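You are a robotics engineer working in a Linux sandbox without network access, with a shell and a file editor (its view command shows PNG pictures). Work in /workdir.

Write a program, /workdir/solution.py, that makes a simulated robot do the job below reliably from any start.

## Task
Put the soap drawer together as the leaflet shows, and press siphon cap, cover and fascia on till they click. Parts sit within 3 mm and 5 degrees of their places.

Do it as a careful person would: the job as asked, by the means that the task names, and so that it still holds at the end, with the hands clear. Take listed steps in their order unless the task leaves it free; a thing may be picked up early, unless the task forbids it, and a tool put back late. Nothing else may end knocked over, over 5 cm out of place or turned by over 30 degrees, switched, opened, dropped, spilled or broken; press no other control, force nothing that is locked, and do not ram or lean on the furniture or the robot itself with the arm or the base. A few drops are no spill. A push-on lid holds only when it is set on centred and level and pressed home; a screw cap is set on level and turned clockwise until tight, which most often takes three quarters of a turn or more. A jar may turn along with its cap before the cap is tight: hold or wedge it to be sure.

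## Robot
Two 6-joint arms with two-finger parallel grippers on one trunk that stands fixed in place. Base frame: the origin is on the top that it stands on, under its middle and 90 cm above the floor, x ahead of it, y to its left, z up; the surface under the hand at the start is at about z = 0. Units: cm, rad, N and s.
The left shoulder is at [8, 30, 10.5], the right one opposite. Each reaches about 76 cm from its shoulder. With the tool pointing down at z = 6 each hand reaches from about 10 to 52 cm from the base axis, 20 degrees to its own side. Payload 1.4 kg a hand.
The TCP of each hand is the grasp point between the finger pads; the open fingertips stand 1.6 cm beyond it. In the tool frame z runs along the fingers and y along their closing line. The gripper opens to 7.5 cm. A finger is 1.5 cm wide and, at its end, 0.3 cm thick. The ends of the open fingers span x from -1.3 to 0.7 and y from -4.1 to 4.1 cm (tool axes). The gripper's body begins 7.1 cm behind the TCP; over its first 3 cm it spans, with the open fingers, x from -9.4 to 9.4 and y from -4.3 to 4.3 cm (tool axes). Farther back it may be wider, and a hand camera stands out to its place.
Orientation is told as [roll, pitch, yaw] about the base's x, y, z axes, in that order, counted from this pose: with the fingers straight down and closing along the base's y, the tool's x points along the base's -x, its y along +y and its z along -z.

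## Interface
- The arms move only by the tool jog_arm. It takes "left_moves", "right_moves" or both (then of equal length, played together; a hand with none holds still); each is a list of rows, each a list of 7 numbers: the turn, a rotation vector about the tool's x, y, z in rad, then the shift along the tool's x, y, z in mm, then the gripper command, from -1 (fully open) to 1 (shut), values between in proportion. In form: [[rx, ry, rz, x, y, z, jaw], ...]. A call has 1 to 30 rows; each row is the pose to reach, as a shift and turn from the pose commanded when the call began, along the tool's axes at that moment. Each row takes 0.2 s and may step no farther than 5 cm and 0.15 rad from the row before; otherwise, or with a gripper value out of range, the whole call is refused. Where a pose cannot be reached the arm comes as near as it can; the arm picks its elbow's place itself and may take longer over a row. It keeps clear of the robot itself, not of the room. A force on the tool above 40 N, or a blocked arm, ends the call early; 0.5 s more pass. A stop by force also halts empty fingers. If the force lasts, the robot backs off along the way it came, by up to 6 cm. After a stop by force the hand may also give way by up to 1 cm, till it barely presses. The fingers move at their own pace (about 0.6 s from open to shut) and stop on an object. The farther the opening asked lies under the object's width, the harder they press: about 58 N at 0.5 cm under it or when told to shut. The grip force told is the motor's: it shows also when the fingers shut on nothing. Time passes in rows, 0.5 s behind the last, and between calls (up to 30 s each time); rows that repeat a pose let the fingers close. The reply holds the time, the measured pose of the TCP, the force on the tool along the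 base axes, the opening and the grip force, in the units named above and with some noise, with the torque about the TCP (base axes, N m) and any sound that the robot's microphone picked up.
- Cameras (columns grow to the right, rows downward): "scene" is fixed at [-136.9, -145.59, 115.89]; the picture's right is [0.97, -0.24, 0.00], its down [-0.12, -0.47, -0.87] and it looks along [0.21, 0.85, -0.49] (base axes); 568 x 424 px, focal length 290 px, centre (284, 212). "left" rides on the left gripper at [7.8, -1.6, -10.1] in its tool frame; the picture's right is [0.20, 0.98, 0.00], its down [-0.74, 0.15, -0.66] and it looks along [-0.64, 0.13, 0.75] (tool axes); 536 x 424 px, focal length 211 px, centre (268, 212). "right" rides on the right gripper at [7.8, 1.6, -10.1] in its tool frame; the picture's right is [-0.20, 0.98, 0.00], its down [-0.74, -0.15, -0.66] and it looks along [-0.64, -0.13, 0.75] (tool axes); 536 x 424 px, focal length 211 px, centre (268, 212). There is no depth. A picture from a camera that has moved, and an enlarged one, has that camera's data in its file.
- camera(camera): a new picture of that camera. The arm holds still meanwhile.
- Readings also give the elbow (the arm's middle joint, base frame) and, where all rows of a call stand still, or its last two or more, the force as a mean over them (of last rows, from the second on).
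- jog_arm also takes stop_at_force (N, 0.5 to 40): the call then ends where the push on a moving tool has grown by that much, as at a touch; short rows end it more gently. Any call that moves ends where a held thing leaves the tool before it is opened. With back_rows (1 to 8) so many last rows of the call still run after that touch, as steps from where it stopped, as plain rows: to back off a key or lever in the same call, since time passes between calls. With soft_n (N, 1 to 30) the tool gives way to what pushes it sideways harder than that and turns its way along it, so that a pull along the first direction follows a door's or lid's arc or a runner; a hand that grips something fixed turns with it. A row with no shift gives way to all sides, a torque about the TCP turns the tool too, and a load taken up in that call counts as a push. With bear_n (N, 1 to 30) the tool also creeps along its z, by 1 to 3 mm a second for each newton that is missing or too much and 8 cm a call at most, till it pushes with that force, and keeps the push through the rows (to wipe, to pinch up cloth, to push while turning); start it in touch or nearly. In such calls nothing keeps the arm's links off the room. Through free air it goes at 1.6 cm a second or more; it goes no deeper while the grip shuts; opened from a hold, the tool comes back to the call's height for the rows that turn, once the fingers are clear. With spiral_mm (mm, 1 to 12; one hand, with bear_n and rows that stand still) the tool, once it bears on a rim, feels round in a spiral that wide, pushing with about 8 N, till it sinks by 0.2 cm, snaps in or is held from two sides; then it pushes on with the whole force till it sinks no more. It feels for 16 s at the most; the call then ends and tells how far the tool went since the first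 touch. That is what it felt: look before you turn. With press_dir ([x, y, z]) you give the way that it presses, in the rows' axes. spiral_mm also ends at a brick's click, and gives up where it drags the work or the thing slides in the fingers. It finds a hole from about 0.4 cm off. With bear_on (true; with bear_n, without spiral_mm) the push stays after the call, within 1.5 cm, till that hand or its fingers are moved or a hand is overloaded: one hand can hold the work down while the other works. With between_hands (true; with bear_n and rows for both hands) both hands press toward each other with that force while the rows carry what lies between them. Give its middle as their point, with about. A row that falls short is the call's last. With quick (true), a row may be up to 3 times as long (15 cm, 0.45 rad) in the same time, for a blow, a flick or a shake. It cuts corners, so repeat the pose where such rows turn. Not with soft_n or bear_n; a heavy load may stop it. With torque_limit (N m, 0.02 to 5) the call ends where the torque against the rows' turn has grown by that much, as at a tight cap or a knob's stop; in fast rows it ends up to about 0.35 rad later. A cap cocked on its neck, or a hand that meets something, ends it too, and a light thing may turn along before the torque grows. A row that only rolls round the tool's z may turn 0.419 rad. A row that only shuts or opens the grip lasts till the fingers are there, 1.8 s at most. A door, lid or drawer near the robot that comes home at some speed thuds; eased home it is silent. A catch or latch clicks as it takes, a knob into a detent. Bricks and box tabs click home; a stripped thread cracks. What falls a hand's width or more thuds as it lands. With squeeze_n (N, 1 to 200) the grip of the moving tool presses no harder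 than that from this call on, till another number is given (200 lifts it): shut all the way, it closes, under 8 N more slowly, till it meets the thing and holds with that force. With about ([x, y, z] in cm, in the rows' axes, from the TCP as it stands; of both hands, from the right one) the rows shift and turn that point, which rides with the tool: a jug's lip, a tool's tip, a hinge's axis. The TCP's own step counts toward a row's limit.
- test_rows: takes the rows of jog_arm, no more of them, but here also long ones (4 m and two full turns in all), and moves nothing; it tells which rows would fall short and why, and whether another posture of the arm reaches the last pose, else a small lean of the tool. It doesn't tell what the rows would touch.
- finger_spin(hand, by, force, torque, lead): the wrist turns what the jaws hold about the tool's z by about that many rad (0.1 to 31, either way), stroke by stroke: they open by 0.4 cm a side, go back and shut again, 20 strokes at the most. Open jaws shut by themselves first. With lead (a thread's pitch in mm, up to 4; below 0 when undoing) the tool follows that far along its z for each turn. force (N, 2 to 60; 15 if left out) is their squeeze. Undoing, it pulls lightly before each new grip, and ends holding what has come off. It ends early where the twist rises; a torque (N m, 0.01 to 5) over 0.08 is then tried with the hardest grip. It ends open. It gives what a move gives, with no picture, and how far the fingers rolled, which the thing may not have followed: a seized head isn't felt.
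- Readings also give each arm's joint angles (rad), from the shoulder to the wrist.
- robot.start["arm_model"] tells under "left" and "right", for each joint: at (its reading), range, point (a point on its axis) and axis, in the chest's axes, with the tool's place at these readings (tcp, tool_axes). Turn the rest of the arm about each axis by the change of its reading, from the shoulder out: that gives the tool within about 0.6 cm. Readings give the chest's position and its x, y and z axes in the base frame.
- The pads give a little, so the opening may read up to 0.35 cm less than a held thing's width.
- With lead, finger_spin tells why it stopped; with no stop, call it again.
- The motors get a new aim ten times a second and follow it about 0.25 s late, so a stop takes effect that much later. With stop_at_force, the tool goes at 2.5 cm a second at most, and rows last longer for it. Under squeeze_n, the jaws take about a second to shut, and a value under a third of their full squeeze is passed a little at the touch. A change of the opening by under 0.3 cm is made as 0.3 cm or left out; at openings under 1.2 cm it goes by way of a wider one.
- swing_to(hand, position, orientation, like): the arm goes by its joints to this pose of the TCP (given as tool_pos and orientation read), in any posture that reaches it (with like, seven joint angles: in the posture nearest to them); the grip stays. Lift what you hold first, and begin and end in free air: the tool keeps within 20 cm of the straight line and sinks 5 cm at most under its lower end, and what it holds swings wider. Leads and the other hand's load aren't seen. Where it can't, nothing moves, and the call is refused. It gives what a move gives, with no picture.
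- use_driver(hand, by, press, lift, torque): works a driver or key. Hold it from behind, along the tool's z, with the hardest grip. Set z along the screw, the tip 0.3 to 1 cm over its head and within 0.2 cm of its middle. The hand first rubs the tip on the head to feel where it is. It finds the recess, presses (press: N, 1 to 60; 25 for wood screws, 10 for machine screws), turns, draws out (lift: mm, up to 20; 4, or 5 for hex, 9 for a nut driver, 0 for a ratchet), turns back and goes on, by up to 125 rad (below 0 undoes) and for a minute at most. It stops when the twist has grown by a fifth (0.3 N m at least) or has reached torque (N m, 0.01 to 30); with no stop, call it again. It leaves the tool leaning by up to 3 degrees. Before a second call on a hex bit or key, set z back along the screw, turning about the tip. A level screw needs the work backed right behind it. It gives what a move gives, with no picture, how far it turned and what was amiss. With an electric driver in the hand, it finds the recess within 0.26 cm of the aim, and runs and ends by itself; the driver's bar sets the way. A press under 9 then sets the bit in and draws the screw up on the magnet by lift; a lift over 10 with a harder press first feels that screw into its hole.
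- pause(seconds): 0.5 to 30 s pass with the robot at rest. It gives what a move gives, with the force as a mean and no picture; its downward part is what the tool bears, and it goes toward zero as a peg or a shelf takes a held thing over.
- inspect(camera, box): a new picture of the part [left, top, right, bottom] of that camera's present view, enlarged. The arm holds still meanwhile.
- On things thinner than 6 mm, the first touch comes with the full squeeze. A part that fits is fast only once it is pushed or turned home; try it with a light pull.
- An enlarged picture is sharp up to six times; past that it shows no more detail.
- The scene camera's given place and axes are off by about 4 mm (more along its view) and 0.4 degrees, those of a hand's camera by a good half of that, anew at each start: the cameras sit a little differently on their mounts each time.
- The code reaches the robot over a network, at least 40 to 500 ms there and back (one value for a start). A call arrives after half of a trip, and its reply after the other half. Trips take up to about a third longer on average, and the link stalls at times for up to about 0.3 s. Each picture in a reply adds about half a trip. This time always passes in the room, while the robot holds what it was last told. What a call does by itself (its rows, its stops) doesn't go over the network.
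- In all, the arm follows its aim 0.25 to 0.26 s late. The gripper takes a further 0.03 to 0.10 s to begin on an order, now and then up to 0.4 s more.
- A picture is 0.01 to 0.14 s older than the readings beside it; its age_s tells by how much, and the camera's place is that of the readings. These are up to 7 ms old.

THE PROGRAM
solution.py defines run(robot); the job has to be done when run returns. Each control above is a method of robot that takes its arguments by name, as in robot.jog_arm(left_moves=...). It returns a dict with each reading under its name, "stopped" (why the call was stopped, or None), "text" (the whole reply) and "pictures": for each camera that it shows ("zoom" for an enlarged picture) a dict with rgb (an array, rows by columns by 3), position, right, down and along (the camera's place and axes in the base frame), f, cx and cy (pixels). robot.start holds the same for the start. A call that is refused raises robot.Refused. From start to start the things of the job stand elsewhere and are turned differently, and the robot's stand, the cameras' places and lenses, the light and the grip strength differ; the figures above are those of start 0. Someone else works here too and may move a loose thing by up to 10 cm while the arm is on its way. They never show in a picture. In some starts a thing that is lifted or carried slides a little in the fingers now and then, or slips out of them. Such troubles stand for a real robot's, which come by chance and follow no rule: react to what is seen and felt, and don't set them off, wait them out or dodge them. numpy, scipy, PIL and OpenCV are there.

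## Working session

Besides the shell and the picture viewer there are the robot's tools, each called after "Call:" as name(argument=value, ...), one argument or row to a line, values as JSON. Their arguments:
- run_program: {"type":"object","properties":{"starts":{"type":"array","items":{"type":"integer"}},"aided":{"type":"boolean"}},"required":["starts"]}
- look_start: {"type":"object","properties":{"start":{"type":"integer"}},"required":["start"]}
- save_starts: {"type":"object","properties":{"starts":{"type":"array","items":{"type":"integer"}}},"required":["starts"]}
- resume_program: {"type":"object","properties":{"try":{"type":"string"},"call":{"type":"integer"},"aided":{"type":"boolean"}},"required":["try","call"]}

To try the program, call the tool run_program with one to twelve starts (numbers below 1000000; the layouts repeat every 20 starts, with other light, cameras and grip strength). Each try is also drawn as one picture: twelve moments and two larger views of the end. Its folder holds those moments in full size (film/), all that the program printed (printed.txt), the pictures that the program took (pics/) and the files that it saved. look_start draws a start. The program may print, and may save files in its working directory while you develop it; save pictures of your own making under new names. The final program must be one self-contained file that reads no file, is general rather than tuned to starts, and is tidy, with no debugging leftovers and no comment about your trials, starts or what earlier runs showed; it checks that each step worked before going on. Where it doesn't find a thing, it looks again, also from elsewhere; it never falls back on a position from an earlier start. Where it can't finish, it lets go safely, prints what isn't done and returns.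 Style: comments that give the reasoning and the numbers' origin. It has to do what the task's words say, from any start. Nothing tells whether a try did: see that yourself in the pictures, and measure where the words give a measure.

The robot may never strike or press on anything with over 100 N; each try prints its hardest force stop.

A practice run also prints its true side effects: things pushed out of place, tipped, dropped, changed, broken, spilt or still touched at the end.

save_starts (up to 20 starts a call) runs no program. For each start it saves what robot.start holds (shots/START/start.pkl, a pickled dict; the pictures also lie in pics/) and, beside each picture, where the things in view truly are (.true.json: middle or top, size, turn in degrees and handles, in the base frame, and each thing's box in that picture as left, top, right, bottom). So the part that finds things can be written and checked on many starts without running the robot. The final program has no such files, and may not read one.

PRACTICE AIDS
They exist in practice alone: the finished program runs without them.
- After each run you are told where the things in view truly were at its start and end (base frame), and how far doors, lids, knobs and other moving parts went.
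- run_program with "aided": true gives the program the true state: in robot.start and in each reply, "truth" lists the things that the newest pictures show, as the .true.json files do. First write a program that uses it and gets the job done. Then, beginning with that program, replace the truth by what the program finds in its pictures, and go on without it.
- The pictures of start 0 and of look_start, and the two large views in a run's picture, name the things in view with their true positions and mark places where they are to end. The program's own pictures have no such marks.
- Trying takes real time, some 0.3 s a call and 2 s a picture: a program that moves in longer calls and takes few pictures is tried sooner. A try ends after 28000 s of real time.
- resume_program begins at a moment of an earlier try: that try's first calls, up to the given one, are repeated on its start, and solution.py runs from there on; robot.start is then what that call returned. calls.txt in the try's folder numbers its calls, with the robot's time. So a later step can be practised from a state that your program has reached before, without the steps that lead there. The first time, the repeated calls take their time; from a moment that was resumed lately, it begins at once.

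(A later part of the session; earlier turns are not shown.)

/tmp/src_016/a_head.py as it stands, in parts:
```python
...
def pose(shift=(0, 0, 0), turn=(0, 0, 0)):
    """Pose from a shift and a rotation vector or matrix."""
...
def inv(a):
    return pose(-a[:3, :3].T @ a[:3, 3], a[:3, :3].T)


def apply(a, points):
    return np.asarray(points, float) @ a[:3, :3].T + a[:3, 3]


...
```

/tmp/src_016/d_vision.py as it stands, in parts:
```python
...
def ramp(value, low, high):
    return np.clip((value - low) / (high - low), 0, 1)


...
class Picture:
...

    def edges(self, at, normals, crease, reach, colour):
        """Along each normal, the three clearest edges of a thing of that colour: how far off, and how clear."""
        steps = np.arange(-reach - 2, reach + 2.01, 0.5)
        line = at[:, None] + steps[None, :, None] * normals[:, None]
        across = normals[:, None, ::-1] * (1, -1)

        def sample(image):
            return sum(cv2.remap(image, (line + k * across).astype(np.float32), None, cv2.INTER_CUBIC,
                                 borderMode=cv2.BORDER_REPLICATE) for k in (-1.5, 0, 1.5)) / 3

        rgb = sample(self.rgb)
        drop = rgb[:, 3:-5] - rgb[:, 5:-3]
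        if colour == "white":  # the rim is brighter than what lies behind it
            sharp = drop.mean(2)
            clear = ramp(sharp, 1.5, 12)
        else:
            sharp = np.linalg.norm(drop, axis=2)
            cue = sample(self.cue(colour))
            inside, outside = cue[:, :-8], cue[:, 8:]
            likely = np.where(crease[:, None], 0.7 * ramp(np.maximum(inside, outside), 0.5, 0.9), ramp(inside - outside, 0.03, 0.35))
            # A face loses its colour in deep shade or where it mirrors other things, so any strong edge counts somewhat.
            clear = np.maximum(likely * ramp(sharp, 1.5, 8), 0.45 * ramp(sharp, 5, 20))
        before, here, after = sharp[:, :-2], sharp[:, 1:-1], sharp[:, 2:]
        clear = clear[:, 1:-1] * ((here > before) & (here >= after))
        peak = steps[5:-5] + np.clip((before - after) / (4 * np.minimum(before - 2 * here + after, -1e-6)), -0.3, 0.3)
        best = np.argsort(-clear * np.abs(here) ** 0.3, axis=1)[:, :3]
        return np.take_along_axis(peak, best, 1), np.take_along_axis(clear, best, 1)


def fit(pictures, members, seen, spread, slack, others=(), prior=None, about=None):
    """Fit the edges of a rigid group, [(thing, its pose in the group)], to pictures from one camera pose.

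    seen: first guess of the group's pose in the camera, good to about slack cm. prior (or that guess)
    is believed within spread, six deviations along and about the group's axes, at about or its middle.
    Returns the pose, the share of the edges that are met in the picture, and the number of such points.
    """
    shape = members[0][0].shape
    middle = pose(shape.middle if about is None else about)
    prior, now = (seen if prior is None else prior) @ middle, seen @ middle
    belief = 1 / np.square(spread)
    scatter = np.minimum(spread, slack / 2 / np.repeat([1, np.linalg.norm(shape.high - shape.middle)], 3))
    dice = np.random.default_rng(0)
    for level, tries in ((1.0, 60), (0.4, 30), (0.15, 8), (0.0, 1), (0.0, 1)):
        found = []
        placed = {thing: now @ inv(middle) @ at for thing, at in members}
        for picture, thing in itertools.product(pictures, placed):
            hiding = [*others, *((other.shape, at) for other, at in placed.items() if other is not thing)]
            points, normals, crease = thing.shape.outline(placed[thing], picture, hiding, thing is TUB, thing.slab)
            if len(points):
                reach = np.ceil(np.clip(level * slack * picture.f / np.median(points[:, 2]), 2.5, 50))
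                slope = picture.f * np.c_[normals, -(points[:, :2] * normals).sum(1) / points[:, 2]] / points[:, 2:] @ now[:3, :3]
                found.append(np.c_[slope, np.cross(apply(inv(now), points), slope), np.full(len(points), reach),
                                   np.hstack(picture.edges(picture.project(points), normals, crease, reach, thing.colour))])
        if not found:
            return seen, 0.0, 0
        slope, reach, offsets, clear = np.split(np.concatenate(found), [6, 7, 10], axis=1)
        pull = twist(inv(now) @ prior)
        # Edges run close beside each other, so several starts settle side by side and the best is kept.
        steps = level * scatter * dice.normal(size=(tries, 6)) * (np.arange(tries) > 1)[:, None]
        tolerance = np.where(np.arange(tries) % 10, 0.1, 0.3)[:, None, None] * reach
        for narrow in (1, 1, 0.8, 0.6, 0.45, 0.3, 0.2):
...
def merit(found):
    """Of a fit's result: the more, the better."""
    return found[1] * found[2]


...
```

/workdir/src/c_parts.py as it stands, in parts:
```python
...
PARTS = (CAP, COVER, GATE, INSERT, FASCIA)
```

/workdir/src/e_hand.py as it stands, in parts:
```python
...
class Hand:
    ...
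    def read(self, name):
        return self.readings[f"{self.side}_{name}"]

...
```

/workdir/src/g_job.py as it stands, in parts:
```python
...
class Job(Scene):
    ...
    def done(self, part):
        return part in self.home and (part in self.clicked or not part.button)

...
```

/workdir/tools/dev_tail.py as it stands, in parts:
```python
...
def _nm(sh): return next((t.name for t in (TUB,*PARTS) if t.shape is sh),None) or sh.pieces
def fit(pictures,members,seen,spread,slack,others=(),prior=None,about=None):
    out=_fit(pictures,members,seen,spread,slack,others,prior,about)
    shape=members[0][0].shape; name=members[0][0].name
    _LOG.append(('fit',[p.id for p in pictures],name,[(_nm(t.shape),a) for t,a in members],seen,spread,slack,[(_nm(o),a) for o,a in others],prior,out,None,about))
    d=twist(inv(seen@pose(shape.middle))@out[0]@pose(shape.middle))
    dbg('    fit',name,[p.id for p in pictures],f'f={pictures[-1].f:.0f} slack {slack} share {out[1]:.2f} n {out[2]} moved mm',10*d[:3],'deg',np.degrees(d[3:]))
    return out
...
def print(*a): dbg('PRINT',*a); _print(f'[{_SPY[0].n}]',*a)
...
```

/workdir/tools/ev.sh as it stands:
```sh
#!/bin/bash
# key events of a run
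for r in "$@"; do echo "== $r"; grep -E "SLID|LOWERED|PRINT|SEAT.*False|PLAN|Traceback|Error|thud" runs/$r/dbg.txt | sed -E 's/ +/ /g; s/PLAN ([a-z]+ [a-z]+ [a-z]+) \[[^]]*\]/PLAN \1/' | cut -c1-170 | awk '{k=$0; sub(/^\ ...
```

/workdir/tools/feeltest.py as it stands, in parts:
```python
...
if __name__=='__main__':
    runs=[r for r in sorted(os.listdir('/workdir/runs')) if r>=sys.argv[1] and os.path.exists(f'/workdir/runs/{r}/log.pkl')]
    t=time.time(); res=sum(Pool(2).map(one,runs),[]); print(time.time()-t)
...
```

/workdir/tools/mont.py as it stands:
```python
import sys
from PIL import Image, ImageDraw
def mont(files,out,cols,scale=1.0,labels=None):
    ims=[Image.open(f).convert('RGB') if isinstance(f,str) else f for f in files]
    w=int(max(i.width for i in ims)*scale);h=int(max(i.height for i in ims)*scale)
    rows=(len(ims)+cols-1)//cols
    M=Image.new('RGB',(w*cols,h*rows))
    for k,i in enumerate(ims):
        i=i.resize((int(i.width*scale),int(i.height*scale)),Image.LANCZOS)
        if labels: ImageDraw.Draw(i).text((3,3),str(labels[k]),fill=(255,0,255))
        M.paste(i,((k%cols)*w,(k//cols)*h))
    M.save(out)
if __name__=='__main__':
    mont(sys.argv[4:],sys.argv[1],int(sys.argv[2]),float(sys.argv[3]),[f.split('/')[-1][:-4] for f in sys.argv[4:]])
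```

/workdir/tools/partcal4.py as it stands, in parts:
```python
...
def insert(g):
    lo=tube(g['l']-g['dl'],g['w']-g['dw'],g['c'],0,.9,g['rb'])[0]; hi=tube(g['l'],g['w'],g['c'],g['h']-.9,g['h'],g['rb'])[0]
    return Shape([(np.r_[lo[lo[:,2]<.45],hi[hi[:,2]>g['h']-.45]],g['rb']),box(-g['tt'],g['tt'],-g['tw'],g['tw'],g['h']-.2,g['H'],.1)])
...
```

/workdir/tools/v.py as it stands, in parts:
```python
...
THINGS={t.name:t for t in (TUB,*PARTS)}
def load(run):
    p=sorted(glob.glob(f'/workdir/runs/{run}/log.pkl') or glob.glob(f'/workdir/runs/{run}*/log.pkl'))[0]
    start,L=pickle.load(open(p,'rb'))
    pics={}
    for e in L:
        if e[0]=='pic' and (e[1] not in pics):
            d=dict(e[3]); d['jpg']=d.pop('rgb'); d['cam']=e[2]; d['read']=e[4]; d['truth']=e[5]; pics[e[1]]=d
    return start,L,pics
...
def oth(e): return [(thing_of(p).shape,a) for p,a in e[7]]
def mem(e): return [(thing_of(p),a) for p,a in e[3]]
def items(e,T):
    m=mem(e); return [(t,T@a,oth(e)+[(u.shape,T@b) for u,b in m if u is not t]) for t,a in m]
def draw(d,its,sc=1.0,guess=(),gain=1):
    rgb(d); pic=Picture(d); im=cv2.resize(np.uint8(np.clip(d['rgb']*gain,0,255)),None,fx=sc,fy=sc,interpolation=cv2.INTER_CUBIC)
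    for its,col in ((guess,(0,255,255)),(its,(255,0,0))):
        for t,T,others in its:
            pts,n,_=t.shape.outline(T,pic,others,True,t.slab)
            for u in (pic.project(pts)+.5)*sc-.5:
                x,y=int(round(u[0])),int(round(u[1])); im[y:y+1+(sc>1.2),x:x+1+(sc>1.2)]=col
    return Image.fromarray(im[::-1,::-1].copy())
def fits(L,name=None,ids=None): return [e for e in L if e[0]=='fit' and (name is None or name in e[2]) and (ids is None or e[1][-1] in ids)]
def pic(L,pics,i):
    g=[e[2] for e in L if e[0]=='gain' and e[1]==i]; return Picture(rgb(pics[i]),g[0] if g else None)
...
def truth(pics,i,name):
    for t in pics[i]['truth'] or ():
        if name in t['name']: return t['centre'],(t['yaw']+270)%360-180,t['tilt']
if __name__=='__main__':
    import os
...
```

```bash
cd /workdir && cat > /tmp/t1.py <<'E'
import sys; sys.path.insert(0,'/workdir/tools')
from v import *
for run,lo,hi,nm in (('017_start3',106,113,'cover'),('017_start9',109,113,'cover'),('017_start26',119,123,'cover'),('017_start7',284,296,'fascia')):
    start,L,pics=load(run); print(run)
    for e in L:
        if e[0]=='call' and lo<=e[1]<=hi:
            r=e[4]; k=e[3]; side='left' if 'left_moves' in k else 'right'
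            rows=np.array(k[side+'_moves'])
            print(e[1],side,len(rows),'t',r['time_s'],r[side+'_tool_pos'],r[side+'_orientation'],r[side+'_contact_force'],r[side+'_opening'],(r['stopped'] or '')[:40],r.get('heard'))
            if r['stopped']: print('     z',(-rows[:,5]/10).round(1))
        if e[0]=='pic' and lo<=e[1]<=hi and e[5]:
            print('   pic',e[1],truth(pics,e[1],nm))
E
python3 /tmp/t1.py; tools/ev.sh 017_start7 017_start12 017_start17 017_start18 017_start26 | grep -vE "PLAN|LOWERED.* 0\.[0-9]"
```

```text
017_start3
106 right 2 t 149.3 [32.35, -21.17, 3.84] [-0.058, -0.012, 1.615] [-0.4, 0.9, 1.0] 0.42  None
107 right 5 t 151.0 [32.43, -21.16, 5.95] [-0.056, -0.01, 1.616] [-0.4, -0.2, -0.7] 0.42  None
   pic 108 ([29.0, -21.5, 4.2], 0.0, 0)
109 right 25 t 156.7 [30.33, -2.7, 7.52] [-0.056, -0.052, 1.586] [-2.2, -3.7, 0.3] 0.0 stopped in row 21 (right hand): the held None
     z [1.5 3.  4.5 6.  7.5 7.5 7.5 7.5 7.5 7.5 7.5 7.5 7.5 7.5 7.5 6.6 5.6 4.3 3.1 1.8 0.6 0.6 0.6 0.6 0.6]
110 right 19 t 161.3 [26.86, -30.35, 15.62] [-0.016, -0.063, 0.017] [0.7, -0.5, 0.6] 0.0  None
111 left 16 t 165.3 [28.9, 15.84, 13.71] [0.035, -0.007, -1.497] [-1.0, 1.8, -0.9] 0.0  None
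   pic 112 ([27.3, -4.4, 2.2], -1.0, 0)
   pic 113 ([27.3, -4.4, 2.2], -1.0, 0)
017_start9
109 right 5 t 132.4 [31.93, -20.89, 5.49] [0.026, 0.023, 1.601] [-0.8, -0.1, -1.4] 0.38  None
   pic 110 ([28.5, -20.5, 3.9], 0.0, 0)
111 right 23 t 137.3 [31.31, -4.67, 7.77] [0.016, 0.03, 1.604] [1.3, -0.4, 1.0] 0.0 stopped in row 20 (right hand): the held None
     z [1.5 3.1 4.6 6.2 7.7 7.7 7.8 7.8 7.9 7.9 8.  8.  8.  8.1 8.1 6.7 5.3 4.  2.6 1.2 1.2 1.2 1.2]
112 right 19 t 141.8 [25.26, -30.25, 15.39] [-0.009, 0.022, 0.039] [2.1, 0.7, 1.4] 0.0  None
113 left 16 t 145.7 [33.29, 16.62, 13.45] [-0.014, -0.003, -1.54] [-1.3, 1.2, -0.8] 0.0  None
017_start26
119 right 5 t 137.2 [27.62, -21.0, 5.74] [-0.033, -0.066, 1.497] [0.0, -0.1, -0.2] 0.4  None
   pic 120 ([24.8, -21.6, 4.2], -2.0, 0)
121 right 30 t 144.5 [30.72, -2.13, 8.06] [-0.019, -0.091, 1.524] [0.8, -0.2, 0.6] 0.0 stopped in row 30 (right hand): the held None
     z [1.3 2.6 3.9 5.2 5.1 5.1 5.  5.  4.9 4.9 4.9 4.8 4.8 4.7 5.4 6.1 6.1 6.1 6.  6.  5.9 5.9 5.9 5.8 5.8 5.8 4.4 3.1 1.8 0.5]
122 right 19 t 149.0 [27.29, -29.09, 15.28] [0.038, -0.071, -0.038] [0.2, 1.3, 0.3] 0.0  None
123 left 16 t 152.8 [33.33, 15.84, 13.46] [-0.021, -0.033, -1.569] [-0.2, 0.4, -1.0] 0.0  None
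017_start7
284 left 2 t 356.8 [36.07, 47.83, 6.41] [-0.049, 0.007, -1.509] [-0.1, 0.7, 0.3] 5.19  None
   pic 285 ([36.5, 47.5, 4.6], 0.0, 0)
286 left 2 t 358.5 [36.09, 47.8, 6.25] [-0.054, 0.005, -1.51] [0.0, 0.3, 0.5] 2.18  None
287 left 5 t 360.1 [36.06, 47.82, 8.17] [-0.063, 0.002, -1.509] [-0.4, 0.3, -1.2] 2.16  None
   pic 288 ([36.3, 47.4, 4.6], 0.0, 1)
289 left 30 t 363.8 [34.72, 44.33, 10.79] [-0.06, 0.007, -1.51] [0.3, 1.1, -0.3] 0.0 stopped in row 5 (left hand): the held t None
     z [1.1 2.3 2.2 2.2 2.2 2.2 2.1 2.1 2.1 3.5 4.8 6.2 7.6 9.  8.9 8.9 8.9 8.9 8.9 8.9 8.9 8.8 8.8 8.8 8.8 9.3 9.7 9.7 9.7 9.7]
290 left 24 t 369.4 [24.53, 16.99, 12.14] [-0.012, 0.04, -1.513] [-1.8, 0.8, -2.1] 0.0  None
   pic 291 ([36.0, 47.1, 4.6], 1.0, 0)
   pic 292 ([36.0, 47.1, 4.6], 1.0, 0)
293 left 15 t 373.9 [21.6, 16.78, 16.31] [0.023, -0.007, -0.148] [0.4, -1.3, 0.9] 0.0  None
   pic 294 ([36.0, 47.1, 4.6], 1.0, 0)
295 left 19 t 378.6 [24.83, 41.98, 15.76] [0.005, 0.052, 0.061] [-0.7, -0.8, 0.6] 0.0  None
296 right 11 t 381.6 [21.96, -16.55, 16.57] [0.012, 0.004, 0.253] [0.1, -0.8, -0.8] 2.4  None
== 017_start7
[288] SLID drawer fascia [-0.07 -0.03 -1.83 0.02 0.01 0. ] true [36.3, 47.4, 4.6] y0 t1 est [37.14 47.68 4.74]
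[289] PRINT Mishap: the drawer fascia slipped out of the left hand.
[292] SEAT drawer fascia False [36.0, 47.1, 4.6] y1 t0 [34.3, 16.0, 4.1] y0 t0
[330] SLID drawer fascia [ 0.01 -0.03 -0.37 0.02 -0.01 0. ] true [24.3, 16.0, 10.3] y0 t1 est [25.18 16.31 10.36]
[348] LOWERED drawer fascia 1.05
[363] PRINT The drawer is together; cap, cover and fascia have clicked.
== 017_start12
[206] SLID liquid gate [-0.05 0.07 0.18 0.01 -0. -0. ] true [39.6, 20.3, 6.5] y0 t1 est [38.6 20.65 6.94]
[276] SLID bleach insert [-0.02 0.11 0.29 -0.01 -0. -0. ] true [29.4, 11.0, 10.2] y0 t1 est [28.64 11.07 10.29]
[309] SLID drawer fascia [ 0.05 0.6 -2.89 0.01 -0. -0. ] true [24.3, 16.6, 11.1] y0 t1 est [23.49 16.64 11. ]
[344] LOWERED drawer fascia -0.17
[350] PRINT The drawer is together; cap, cover and fascia have clicked.
== 017_start17
[90] PRINT Mishap: the softener cover is not where it was.
[196] SLID liquid gate [-0.03 -0.13 0.12 -0. -0. -0. ] true [37.2, 20.6, 5.6] y0 t1 est [36.63 21.01 5.76]
[202] SEAT liquid gate False [37.2, 20.6, 5.6] y0 t0 [32.0, 16.2, 4.1] y0 t0
[202] PRINT Mishap: the liquid gate is not seen in its place.
[316] LOWERED drawer fascia 1.47
[331] PRINT The drawer is together; cap, cover and fascia have clicked.
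== 017_start18
[99] PRINT Mishap: the softener cover is not where it was.
[221] LOWERED liquid gate 4.73
[256] SEAT liquid gate False [39.5, 20.5, 5.6] y0 t0 [34.3, 16.0, 4.1] y0 t0
[256] PRINT Mishap: the liquid gate is not seen in its place.
[318] LOWERED bleach insert -0.18
[335] SLID drawer fascia [ 0.02 0.01 -0.14 0.03 0.01 0. ] true [36.5, 47.5, 6.4] y0 t0 est [36.54 47.45 6.3 ]
[376] LOWERED drawer fascia 1.43
[391] PRINT The drawer is together; cap, cover and fascia have clicked.
== 017_start26
[108] PRINT Mishap: the softener cover is not where it was.
[121] PRINT Mishap: the softener cover slipped out of the right hand.
[125] SEAT softener cover False [28.5, -3.3, 2.2] y-1 t0 [33.1, 16.5, 4.1] y-1 t0
[211] SLID liquid gate [-0.01 -0.17 -0.03 -0. -0. -0. ] true [38.4, 20.8, 5.7] y-2 t1 est [38.41 21.39 5.66]
[275] SLID bleach insert [-0.08 0.19 0.5 0. -0.01 0.01] true [28.1, 11.6, 6.8] y-1 t1 est [28.26 12.36 7.09]
[278] SLID bleach insert [-0.15 0.41 0.52 0.06 0.02 -0.01] true [28.2, 11.5, 5.5] y-1 t1 est [28.09 12.74 6.3 ]
[343] LOWERED drawer fascia 1.56
[358] PRINT The drawer is together; cap, cover and fascia have clicked.
```

```bash
cd /workdir && grep -h -B3 "SEAT liquid\|SEAT bleach.*False" runs/017_start{5,17,18,19,11}/dbg.txt | grep -E "fit (liquid|bleach)|SEAT" | sed -E 's/ +/ /g' | cut -c1-120 | head -40; cat > /tmp/t2.py <<'E'
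import sys; sys.path.insert(0,'/workdir/tools')
from v import *
ims=[]
for run,i,nm in (('017_start5',213,'gate'),('017_start17',202,'gate'),('017_start19',226,'gate'),('017_start11',292,'bleach')):
    start,L,pics=load(run)
    e=max(fits(L,nm,[i]),key=lambda e:merit(e[9]))
    ims.append(draw(pics[i],items(e,e[9][0]),1.0,gain=1.3))
mont(ims,'/workdir/view/a.png',2,1.0,list(range(4)))
E
python3 /tmp/t2.py
```

```text
[213] fit liquid gate [213] f=764 slack 0.6 share 0.88 n 161 moved mm [-0.48 0.4 1.75] deg [-1.3 -0.52 -0.67]
[213] fit liquid gate [213] f=764 slack 0.6 share 0.86 n 167 moved mm [-0.65 0.46 -2.62] deg [ 0.02 -0.62 -0.54]
[213] fit liquid gate [213] f=764 slack 0.6 share 0.91 n 175 moved mm [-0.89 1.5 -4.4 ] deg [-1.77 -0.56 -0.26]
[213] SEAT liquid gate False [38.6, 21.4, 5.6] y0 t0 [33.4, 17.1, 4.1] y0 t0
[216] fit liquid gate [216] f=770 slack 0.6 share 0.91 n 162 moved mm [-0.56 0.38 1.57] deg [-1.13 -0.61 -0.69]
[216] fit liquid gate [216] f=770 slack 0.6 share 0.88 n 168 moved mm [-0.72 1.58 -3.46] deg [ 0.02 -0.67 -0.55]
[216] fit liquid gate [216] f=770 slack 0.6 share 0.92 n 176 moved mm [-1.1 1.76 -4.16] deg [-1.67 -0.68 -0.14]
[216] SEAT liquid gate False [38.6, 21.4, 5.6] y0 t0 [33.4, 17.1, 4.1] y0 t0
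[260] fit liquid gate [260] f=785 slack 0.6 share 0.90 n 159 moved mm [-0.56 0.41 1.67] deg [-1.2 -0.6 -0.65]
[260] fit liquid gate [260] f=785 slack 0.6 share 0.86 n 165 moved mm [-0.74 0.33 -2.85] deg [-0.22 -0.68 -0.44]
[260] fit liquid gate [260] f=785 slack 0.6 share 0.86 n 170 moved mm [-1.11 1.8 -4.01] deg [-1.41 -0.66 -0.13]
[260] SEAT liquid gate False [38.6, 21.4, 5.6] y0 t0 [33.4, 17.1, 4.1] y0 t0
[304] fit liquid gate [304] f=785 slack 0.6 share 0.88 n 159 moved mm [-0.54 0.46 1.7 ] deg [-1.39 -0.59 -0.69]
[304] fit liquid gate [304] f=785 slack 0.6 share 0.93 n 170 moved mm [-0.77 1.14 -2.01] deg [-1.54 -0.71 -0.54]
[304] fit liquid gate [304] f=785 slack 0.6 share 0.87 n 173 moved mm [-1.08 2.06 -3.85] deg [-1.66 -0.67 -0.15]
[304] SEAT liquid gate True [-0.04 0.02 0. 0. 0. -0.01] [38.6, 21.4, 5.6] y0 t0 [33.4, 17.1, 4.1] y0 t0
[202] fit liquid gate [202] f=771 slack 0.6 share 0.84 n 164 moved mm [-0.16 -0.25 -0.08] deg [ 1.27 -0.27 -0.15]
[202] fit liquid gate [202] f=771 slack 0.6 share 0.74 n 164 moved mm [-0.49 0.54 -2.9 ] deg [-0.49 -0.46 -0.59]
[202] fit liquid gate [202] f=771 slack 0.6 share 0.85 n 164 moved mm [-0.77 1.79 -4.21] deg [-1.96 -0.37 -0.23]
[202] SEAT liquid gate False [37.2, 20.6, 5.6] y0 t0 [32.0, 16.2, 4.1] y0 t0
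[205] fit liquid gate [205] f=785 slack 0.6 share 0.81 n 157 moved mm [-0.21 -0.41 -0.13] deg [ 1.4 -0.37 -0.21]
[205] fit liquid gate [205] f=785 slack 0.6 share 0.87 n 166 moved mm [-0.55 0.27 -3.18] deg [-0.52 -0.53 -0.56]
[205] fit liquid gate [205] f=785 slack 0.6 share 0.79 n 168 moved mm [-0.89 1.6 -4.29] deg [-1.69 -0.45 -0.15]
[205] SEAT liquid gate True [-0.02 -0. 0. 0. 0. -0.01] [37.2, 20.6, 5.6] y0 t0 [32.0, 16.2, 4.1] y0 t0
[256] fit liquid gate [256] f=785 slack 0.6 share 0.80 n 139 moved mm [0.8 0.03 1.17] deg [ 0.06 0.07 -0.01]
[256] fit liquid gate [256] f=785 slack 0.6 share 0.80 n 156 moved mm [ 0.94 -0.97 -4.23] deg [-0.31 0.15 0.04]
[256] fit liquid gate [256] f=785 slack 0.6 share 0.87 n 168 moved mm [ 1.28 -2.01 -6.74] deg [-0.07 0.39 0.1 ]
[256] SEAT liquid gate False [39.5, 20.5, 5.6] y0 t0 [34.3, 16.0, 4.1] y0 t0
[259] fit liquid gate [259] f=785 slack 0.6 share 0.81 n 138 moved mm [0.75 0.24 0.93] deg [0.06 0.05 0.03]
[259] fit liquid gate [259] f=785 slack 0.6 share 0.88 n 152 moved mm [ 0.92 -1. -4. ] deg [-0.37 0.16 0.06]
[259] fit liquid gate [259] f=785 slack 0.6 share 0.77 n 151 moved mm [ 1.61 -2.34 -2.75] deg [ 2.2 0.6 -0.09]
[259] SEAT liquid gate True [ 0.08 -0.12 0. 0. 0. 0. ] [39.5, 20.5, 5.6] y0 t0 [34.3, 16.0, 4.1] y0 t0
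[226] fit liquid gate [226] f=778 slack 0.6 share 0.81 n 143 moved mm [0.67 0.96 0.38] deg [ 0.26 -1.59 0.47]
[226] fit liquid gate [226] f=778 slack 0.6 share 0.83 n 149 moved mm [ 0.44 1.83 -4.16] deg [ 1.17 -1.7 0.51]
[226] fit liquid gate [226] f=778 slack 0.6 share 0.88 n 146 moved mm [-0.88 1.45 -4.51] deg [-0.36 -0.78 -0.27]
[226] SEAT liquid gate False [38.4, 21.3, 5.6] y0 t0 [33.1, 16.8, 4.1] y0 t0
[229] fit liquid gate [229] f=791 slack 0.6 share 0.89 n 151 moved mm [0.51 0.97 0.53] deg [ 0.34 -1.89 0.55]
[229] fit liquid gate [229] f=791 slack 0.6 share 0.92 n 167 moved mm [-0.74 1.6 -1.25] deg [-1.6 -0.85 -0.59]
[229] fit liquid gate [229] f=791 slack 0.6 share 0.93 n 173 moved mm [-0.82 2.02 -7.53] deg [-1.42 -0.88 -0.58]
[229] SEAT liquid gate False [38.4, 21.3, 5.6] y0 t0 [33.1, 16.8, 4.1] y0 t0
```

View /workdir/view/a.png

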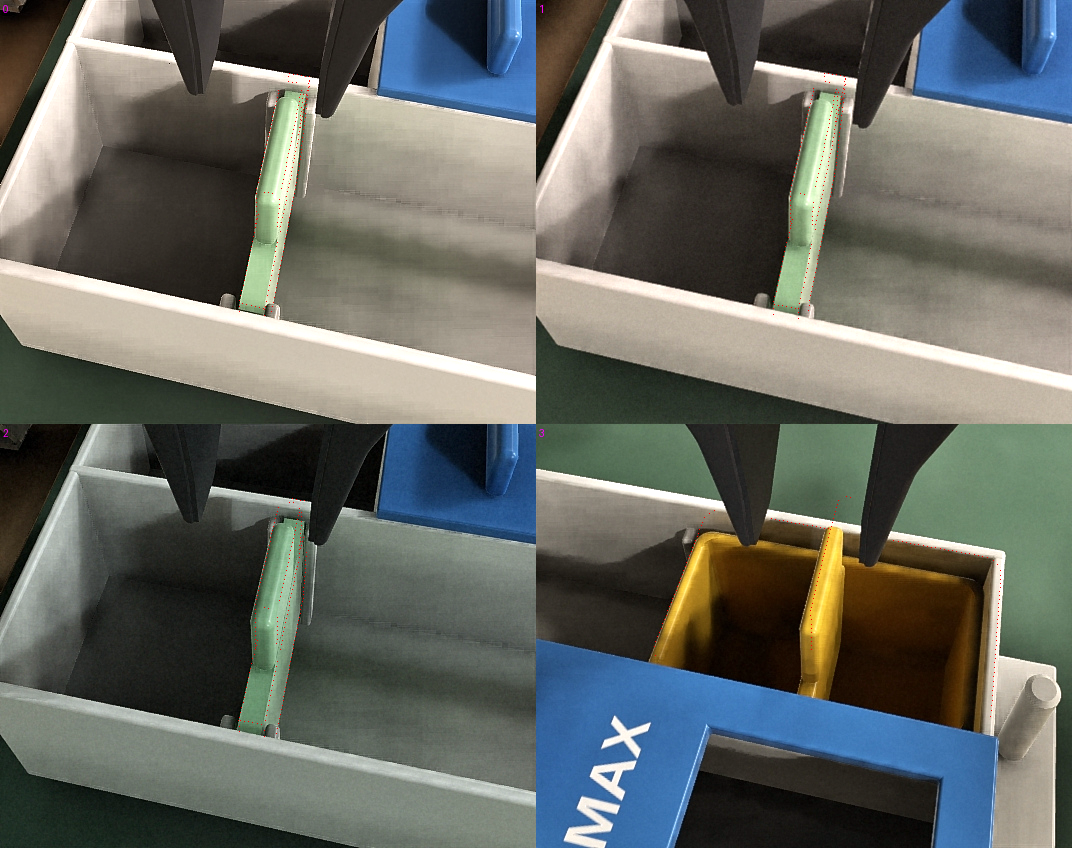

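```bash
cd /workdir && python3 - <<'E'
def sub(path,old,new):
    s=open(path).read(); assert s.count(old)==1,(path,old[:50],s.count(old)); open(path,'w').write(s.replace(old,new))
D='/workdir/src/d_vision.py'
sub(D,"def edges(self, at, normals, crease, reach, colour):","def edges(self, at, normals, crease, reach, colour, strict):")
sub(D,"""            # A face loses its colour in deep shade or where it mirrors other things, so any strong edge counts somewhat.
            clear = np.maximum(likely * ramp(sharp, 1.5, 8), 0.45 * ramp(sharp, 5, 20))
""","""            clear = likely * ramp(sharp, 1.5, 8)
            if not strict:  # a face loses its colour in deep shade or where it mirrors other things
                clear = np.maximum(clear, 0.45 * ramp(sharp, 5, 20))
""")
sub(D,"others=(), prior=None, about=None):","others=(), about=None, strict=False):")
sub(D,"""    seen: first guess of the group's pose in the camera, good to about slack cm. prior (or that guess)
    is believed within spread, six deviations along and about the group's axes, at about or its middle.
""","""    seen: first guess of the group's pose in the camera, good to about slack cm. It is believed within
    spread, six deviations along and about the group's axes, at about or at its middle. strict: edges of
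    another colour don't count at all, as needed where several guesses compete close beside the tub's rims.
""")
sub(D,"    prior, now = (seen if prior is None else prior) @ middle, seen @ middle\n","    prior = now = seen @ middle\n")
sub(D,"crease, reach, thing.colour))])","crease, reach, thing.colour, strict))])")
T='/workdir/tools/dev_tail.py'
sub(T,"others=(),prior=None,about=None):","others=(),about=None,strict=False):")
sub(T,"others,prior,about)\n","others,about,strict); prior=strict\n")
E
cat > tools/seattest.py <<'E'
import sys,os; sys.path.insert(0,'/workdir/tools')
from v import *
from multiprocessing import Pool
def one(run):
    start,L,pics=load(run); out=[]; done=set()
    for e in fits(L):
        if list(e[5])==[0.15,0.15,0.3,0.03,0.03,0.03] and e[1][0] not in done and len([o for o in out if o[2]==e[2]])<3:
            i=e[1][0]; done.add(i); p=pic(L,pics,i); part=THINGS[e[2]]
            rs=[fit([p],mem(e),e[4]@pose((0,0,u)),e[5],0.6,oth(e),strict=True) for u in (0,0.7,1.4)]
            ln=fit([p],mem(e),e[4],e[5],0.3,oth(e))
            tr=truth(pics,i,part.name); tb=truth(pics,i,'tub')
            there=tr is not None and np.linalg.norm(np.subtract(tr[0],tb[0])[:2]-apply(part.place,part.shape.middle)[:2])<1
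            out.append((run,i,part.name,there,[(round(float(r[1]),2),r[2],round(float((inv(e[4])@r[0])[2,3]),1)) for r in rs],(round(float(ln[1]),2),ln[2]),None if tr is None else tr[0][2]))
    return out
if __name__=='__main__':
    runs=[r for r in sorted(os.listdir('/workdir/runs')) if r>=sys.argv[1] and os.path.exists(f'/workdir/runs/{r}/log.pkl')]
    res=sum(Pool(2).map(one,runs),[])
    for p in PARTS:
        R=[r for r in res if r[2]==p.name]; ok=[r for r in R if r[3]]
        best=[max(r[4],key=lambda f:f[0]*f[1]) for r in ok]
        print(p.name,len(ok),'best share',np.percentile([b[0] for b in best],[0,10,50]),'n',np.percentile([b[1] for b in best],[0,10,50]),'dz',np.percentile([b[2] for b in best],[0,10,50,90,100]))
        for r,b in zip(ok,best):
            if b[0]<0.3 or b[2]>0.45: print('    ',r[0],r[1],r[4:])
        for r in R:
            if not r[3]: print('  ABSENT',r[0],r[1],r[4:])
E
python3 tools/seattest.py 016
```

```text
siphon cap 22 best share [0.27  0.292 0.34 ] n [62. 66. 75.] dz [-0.1   0.01  0.1   0.1   0.3 ]
     016_start12 103 ([(0.29, 64, -0.0), (0.26, 58, 0.2), (0.01, 30, 1.5)], (0.9, 143), 4.6)
     016_start3 91 ([(0.27, 66, 0.1), (0.24, 63, 0.3), (0.0, 21, 1.4)], (0.85, 138), 4.7)
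     017_start3 86 ([(0.27, 62, 0.1), (0.23, 61, 0.3), (0.0, 25, 1.5)], (0.91, 143), 4.7)
softener cover 19 best share [0.83 0.88 0.9 ] n [354.  368.6 383. ] dz [0.1 0.1 0.1 0.1 0.1]
  ABSENT 017_start26 125 ([(0.0, 0, 0.0), (0.0, 8, 1.1), (0.0, 11, 1.6)], (0.06, 28), 2.2)
  ABSENT 017_start3 113 ([(0.0, 0, 0.0), (0.0, 6, 1.1), (0.0, 10, 1.7)], (0.34, 152), 2.2)
  ABSENT 017_start9 115 ([(0.0, 0, 0.0), (0.0, 10, 1.2), (0.0, 12, 1.7)], (0.07, 147), 2.2)
liquid gate 25 best share [0.5  0.56 0.78] n [ 96.  111.8 143. ] dz [0.  0.  0.2 0.3 0.4]
bleach insert 20 best share [0.63  0.727 0.835] n [ 90.   91.8 107.5] dz [-0.2 -0.2 -0.1  0.1  0.3]
drawer fascia 16 best share [0.74  0.795 0.905] n [142.  146.5 191. ] dz [-0.1  -0.05  0.15  0.35  0.4 ]
  ABSENT 016_start3 477 ([(0.84, 191, -0.1), (0.86, 196, -0.0), (0.64, 121, 1.3)], (0.87, 198), 5.9)
  ABSENT 017_start7 292 ([(0.0, 29, -0.0), (0.0, 25, 0.7), (0.0, 24, 1.4)], (0.01, 80), 4.6)
```

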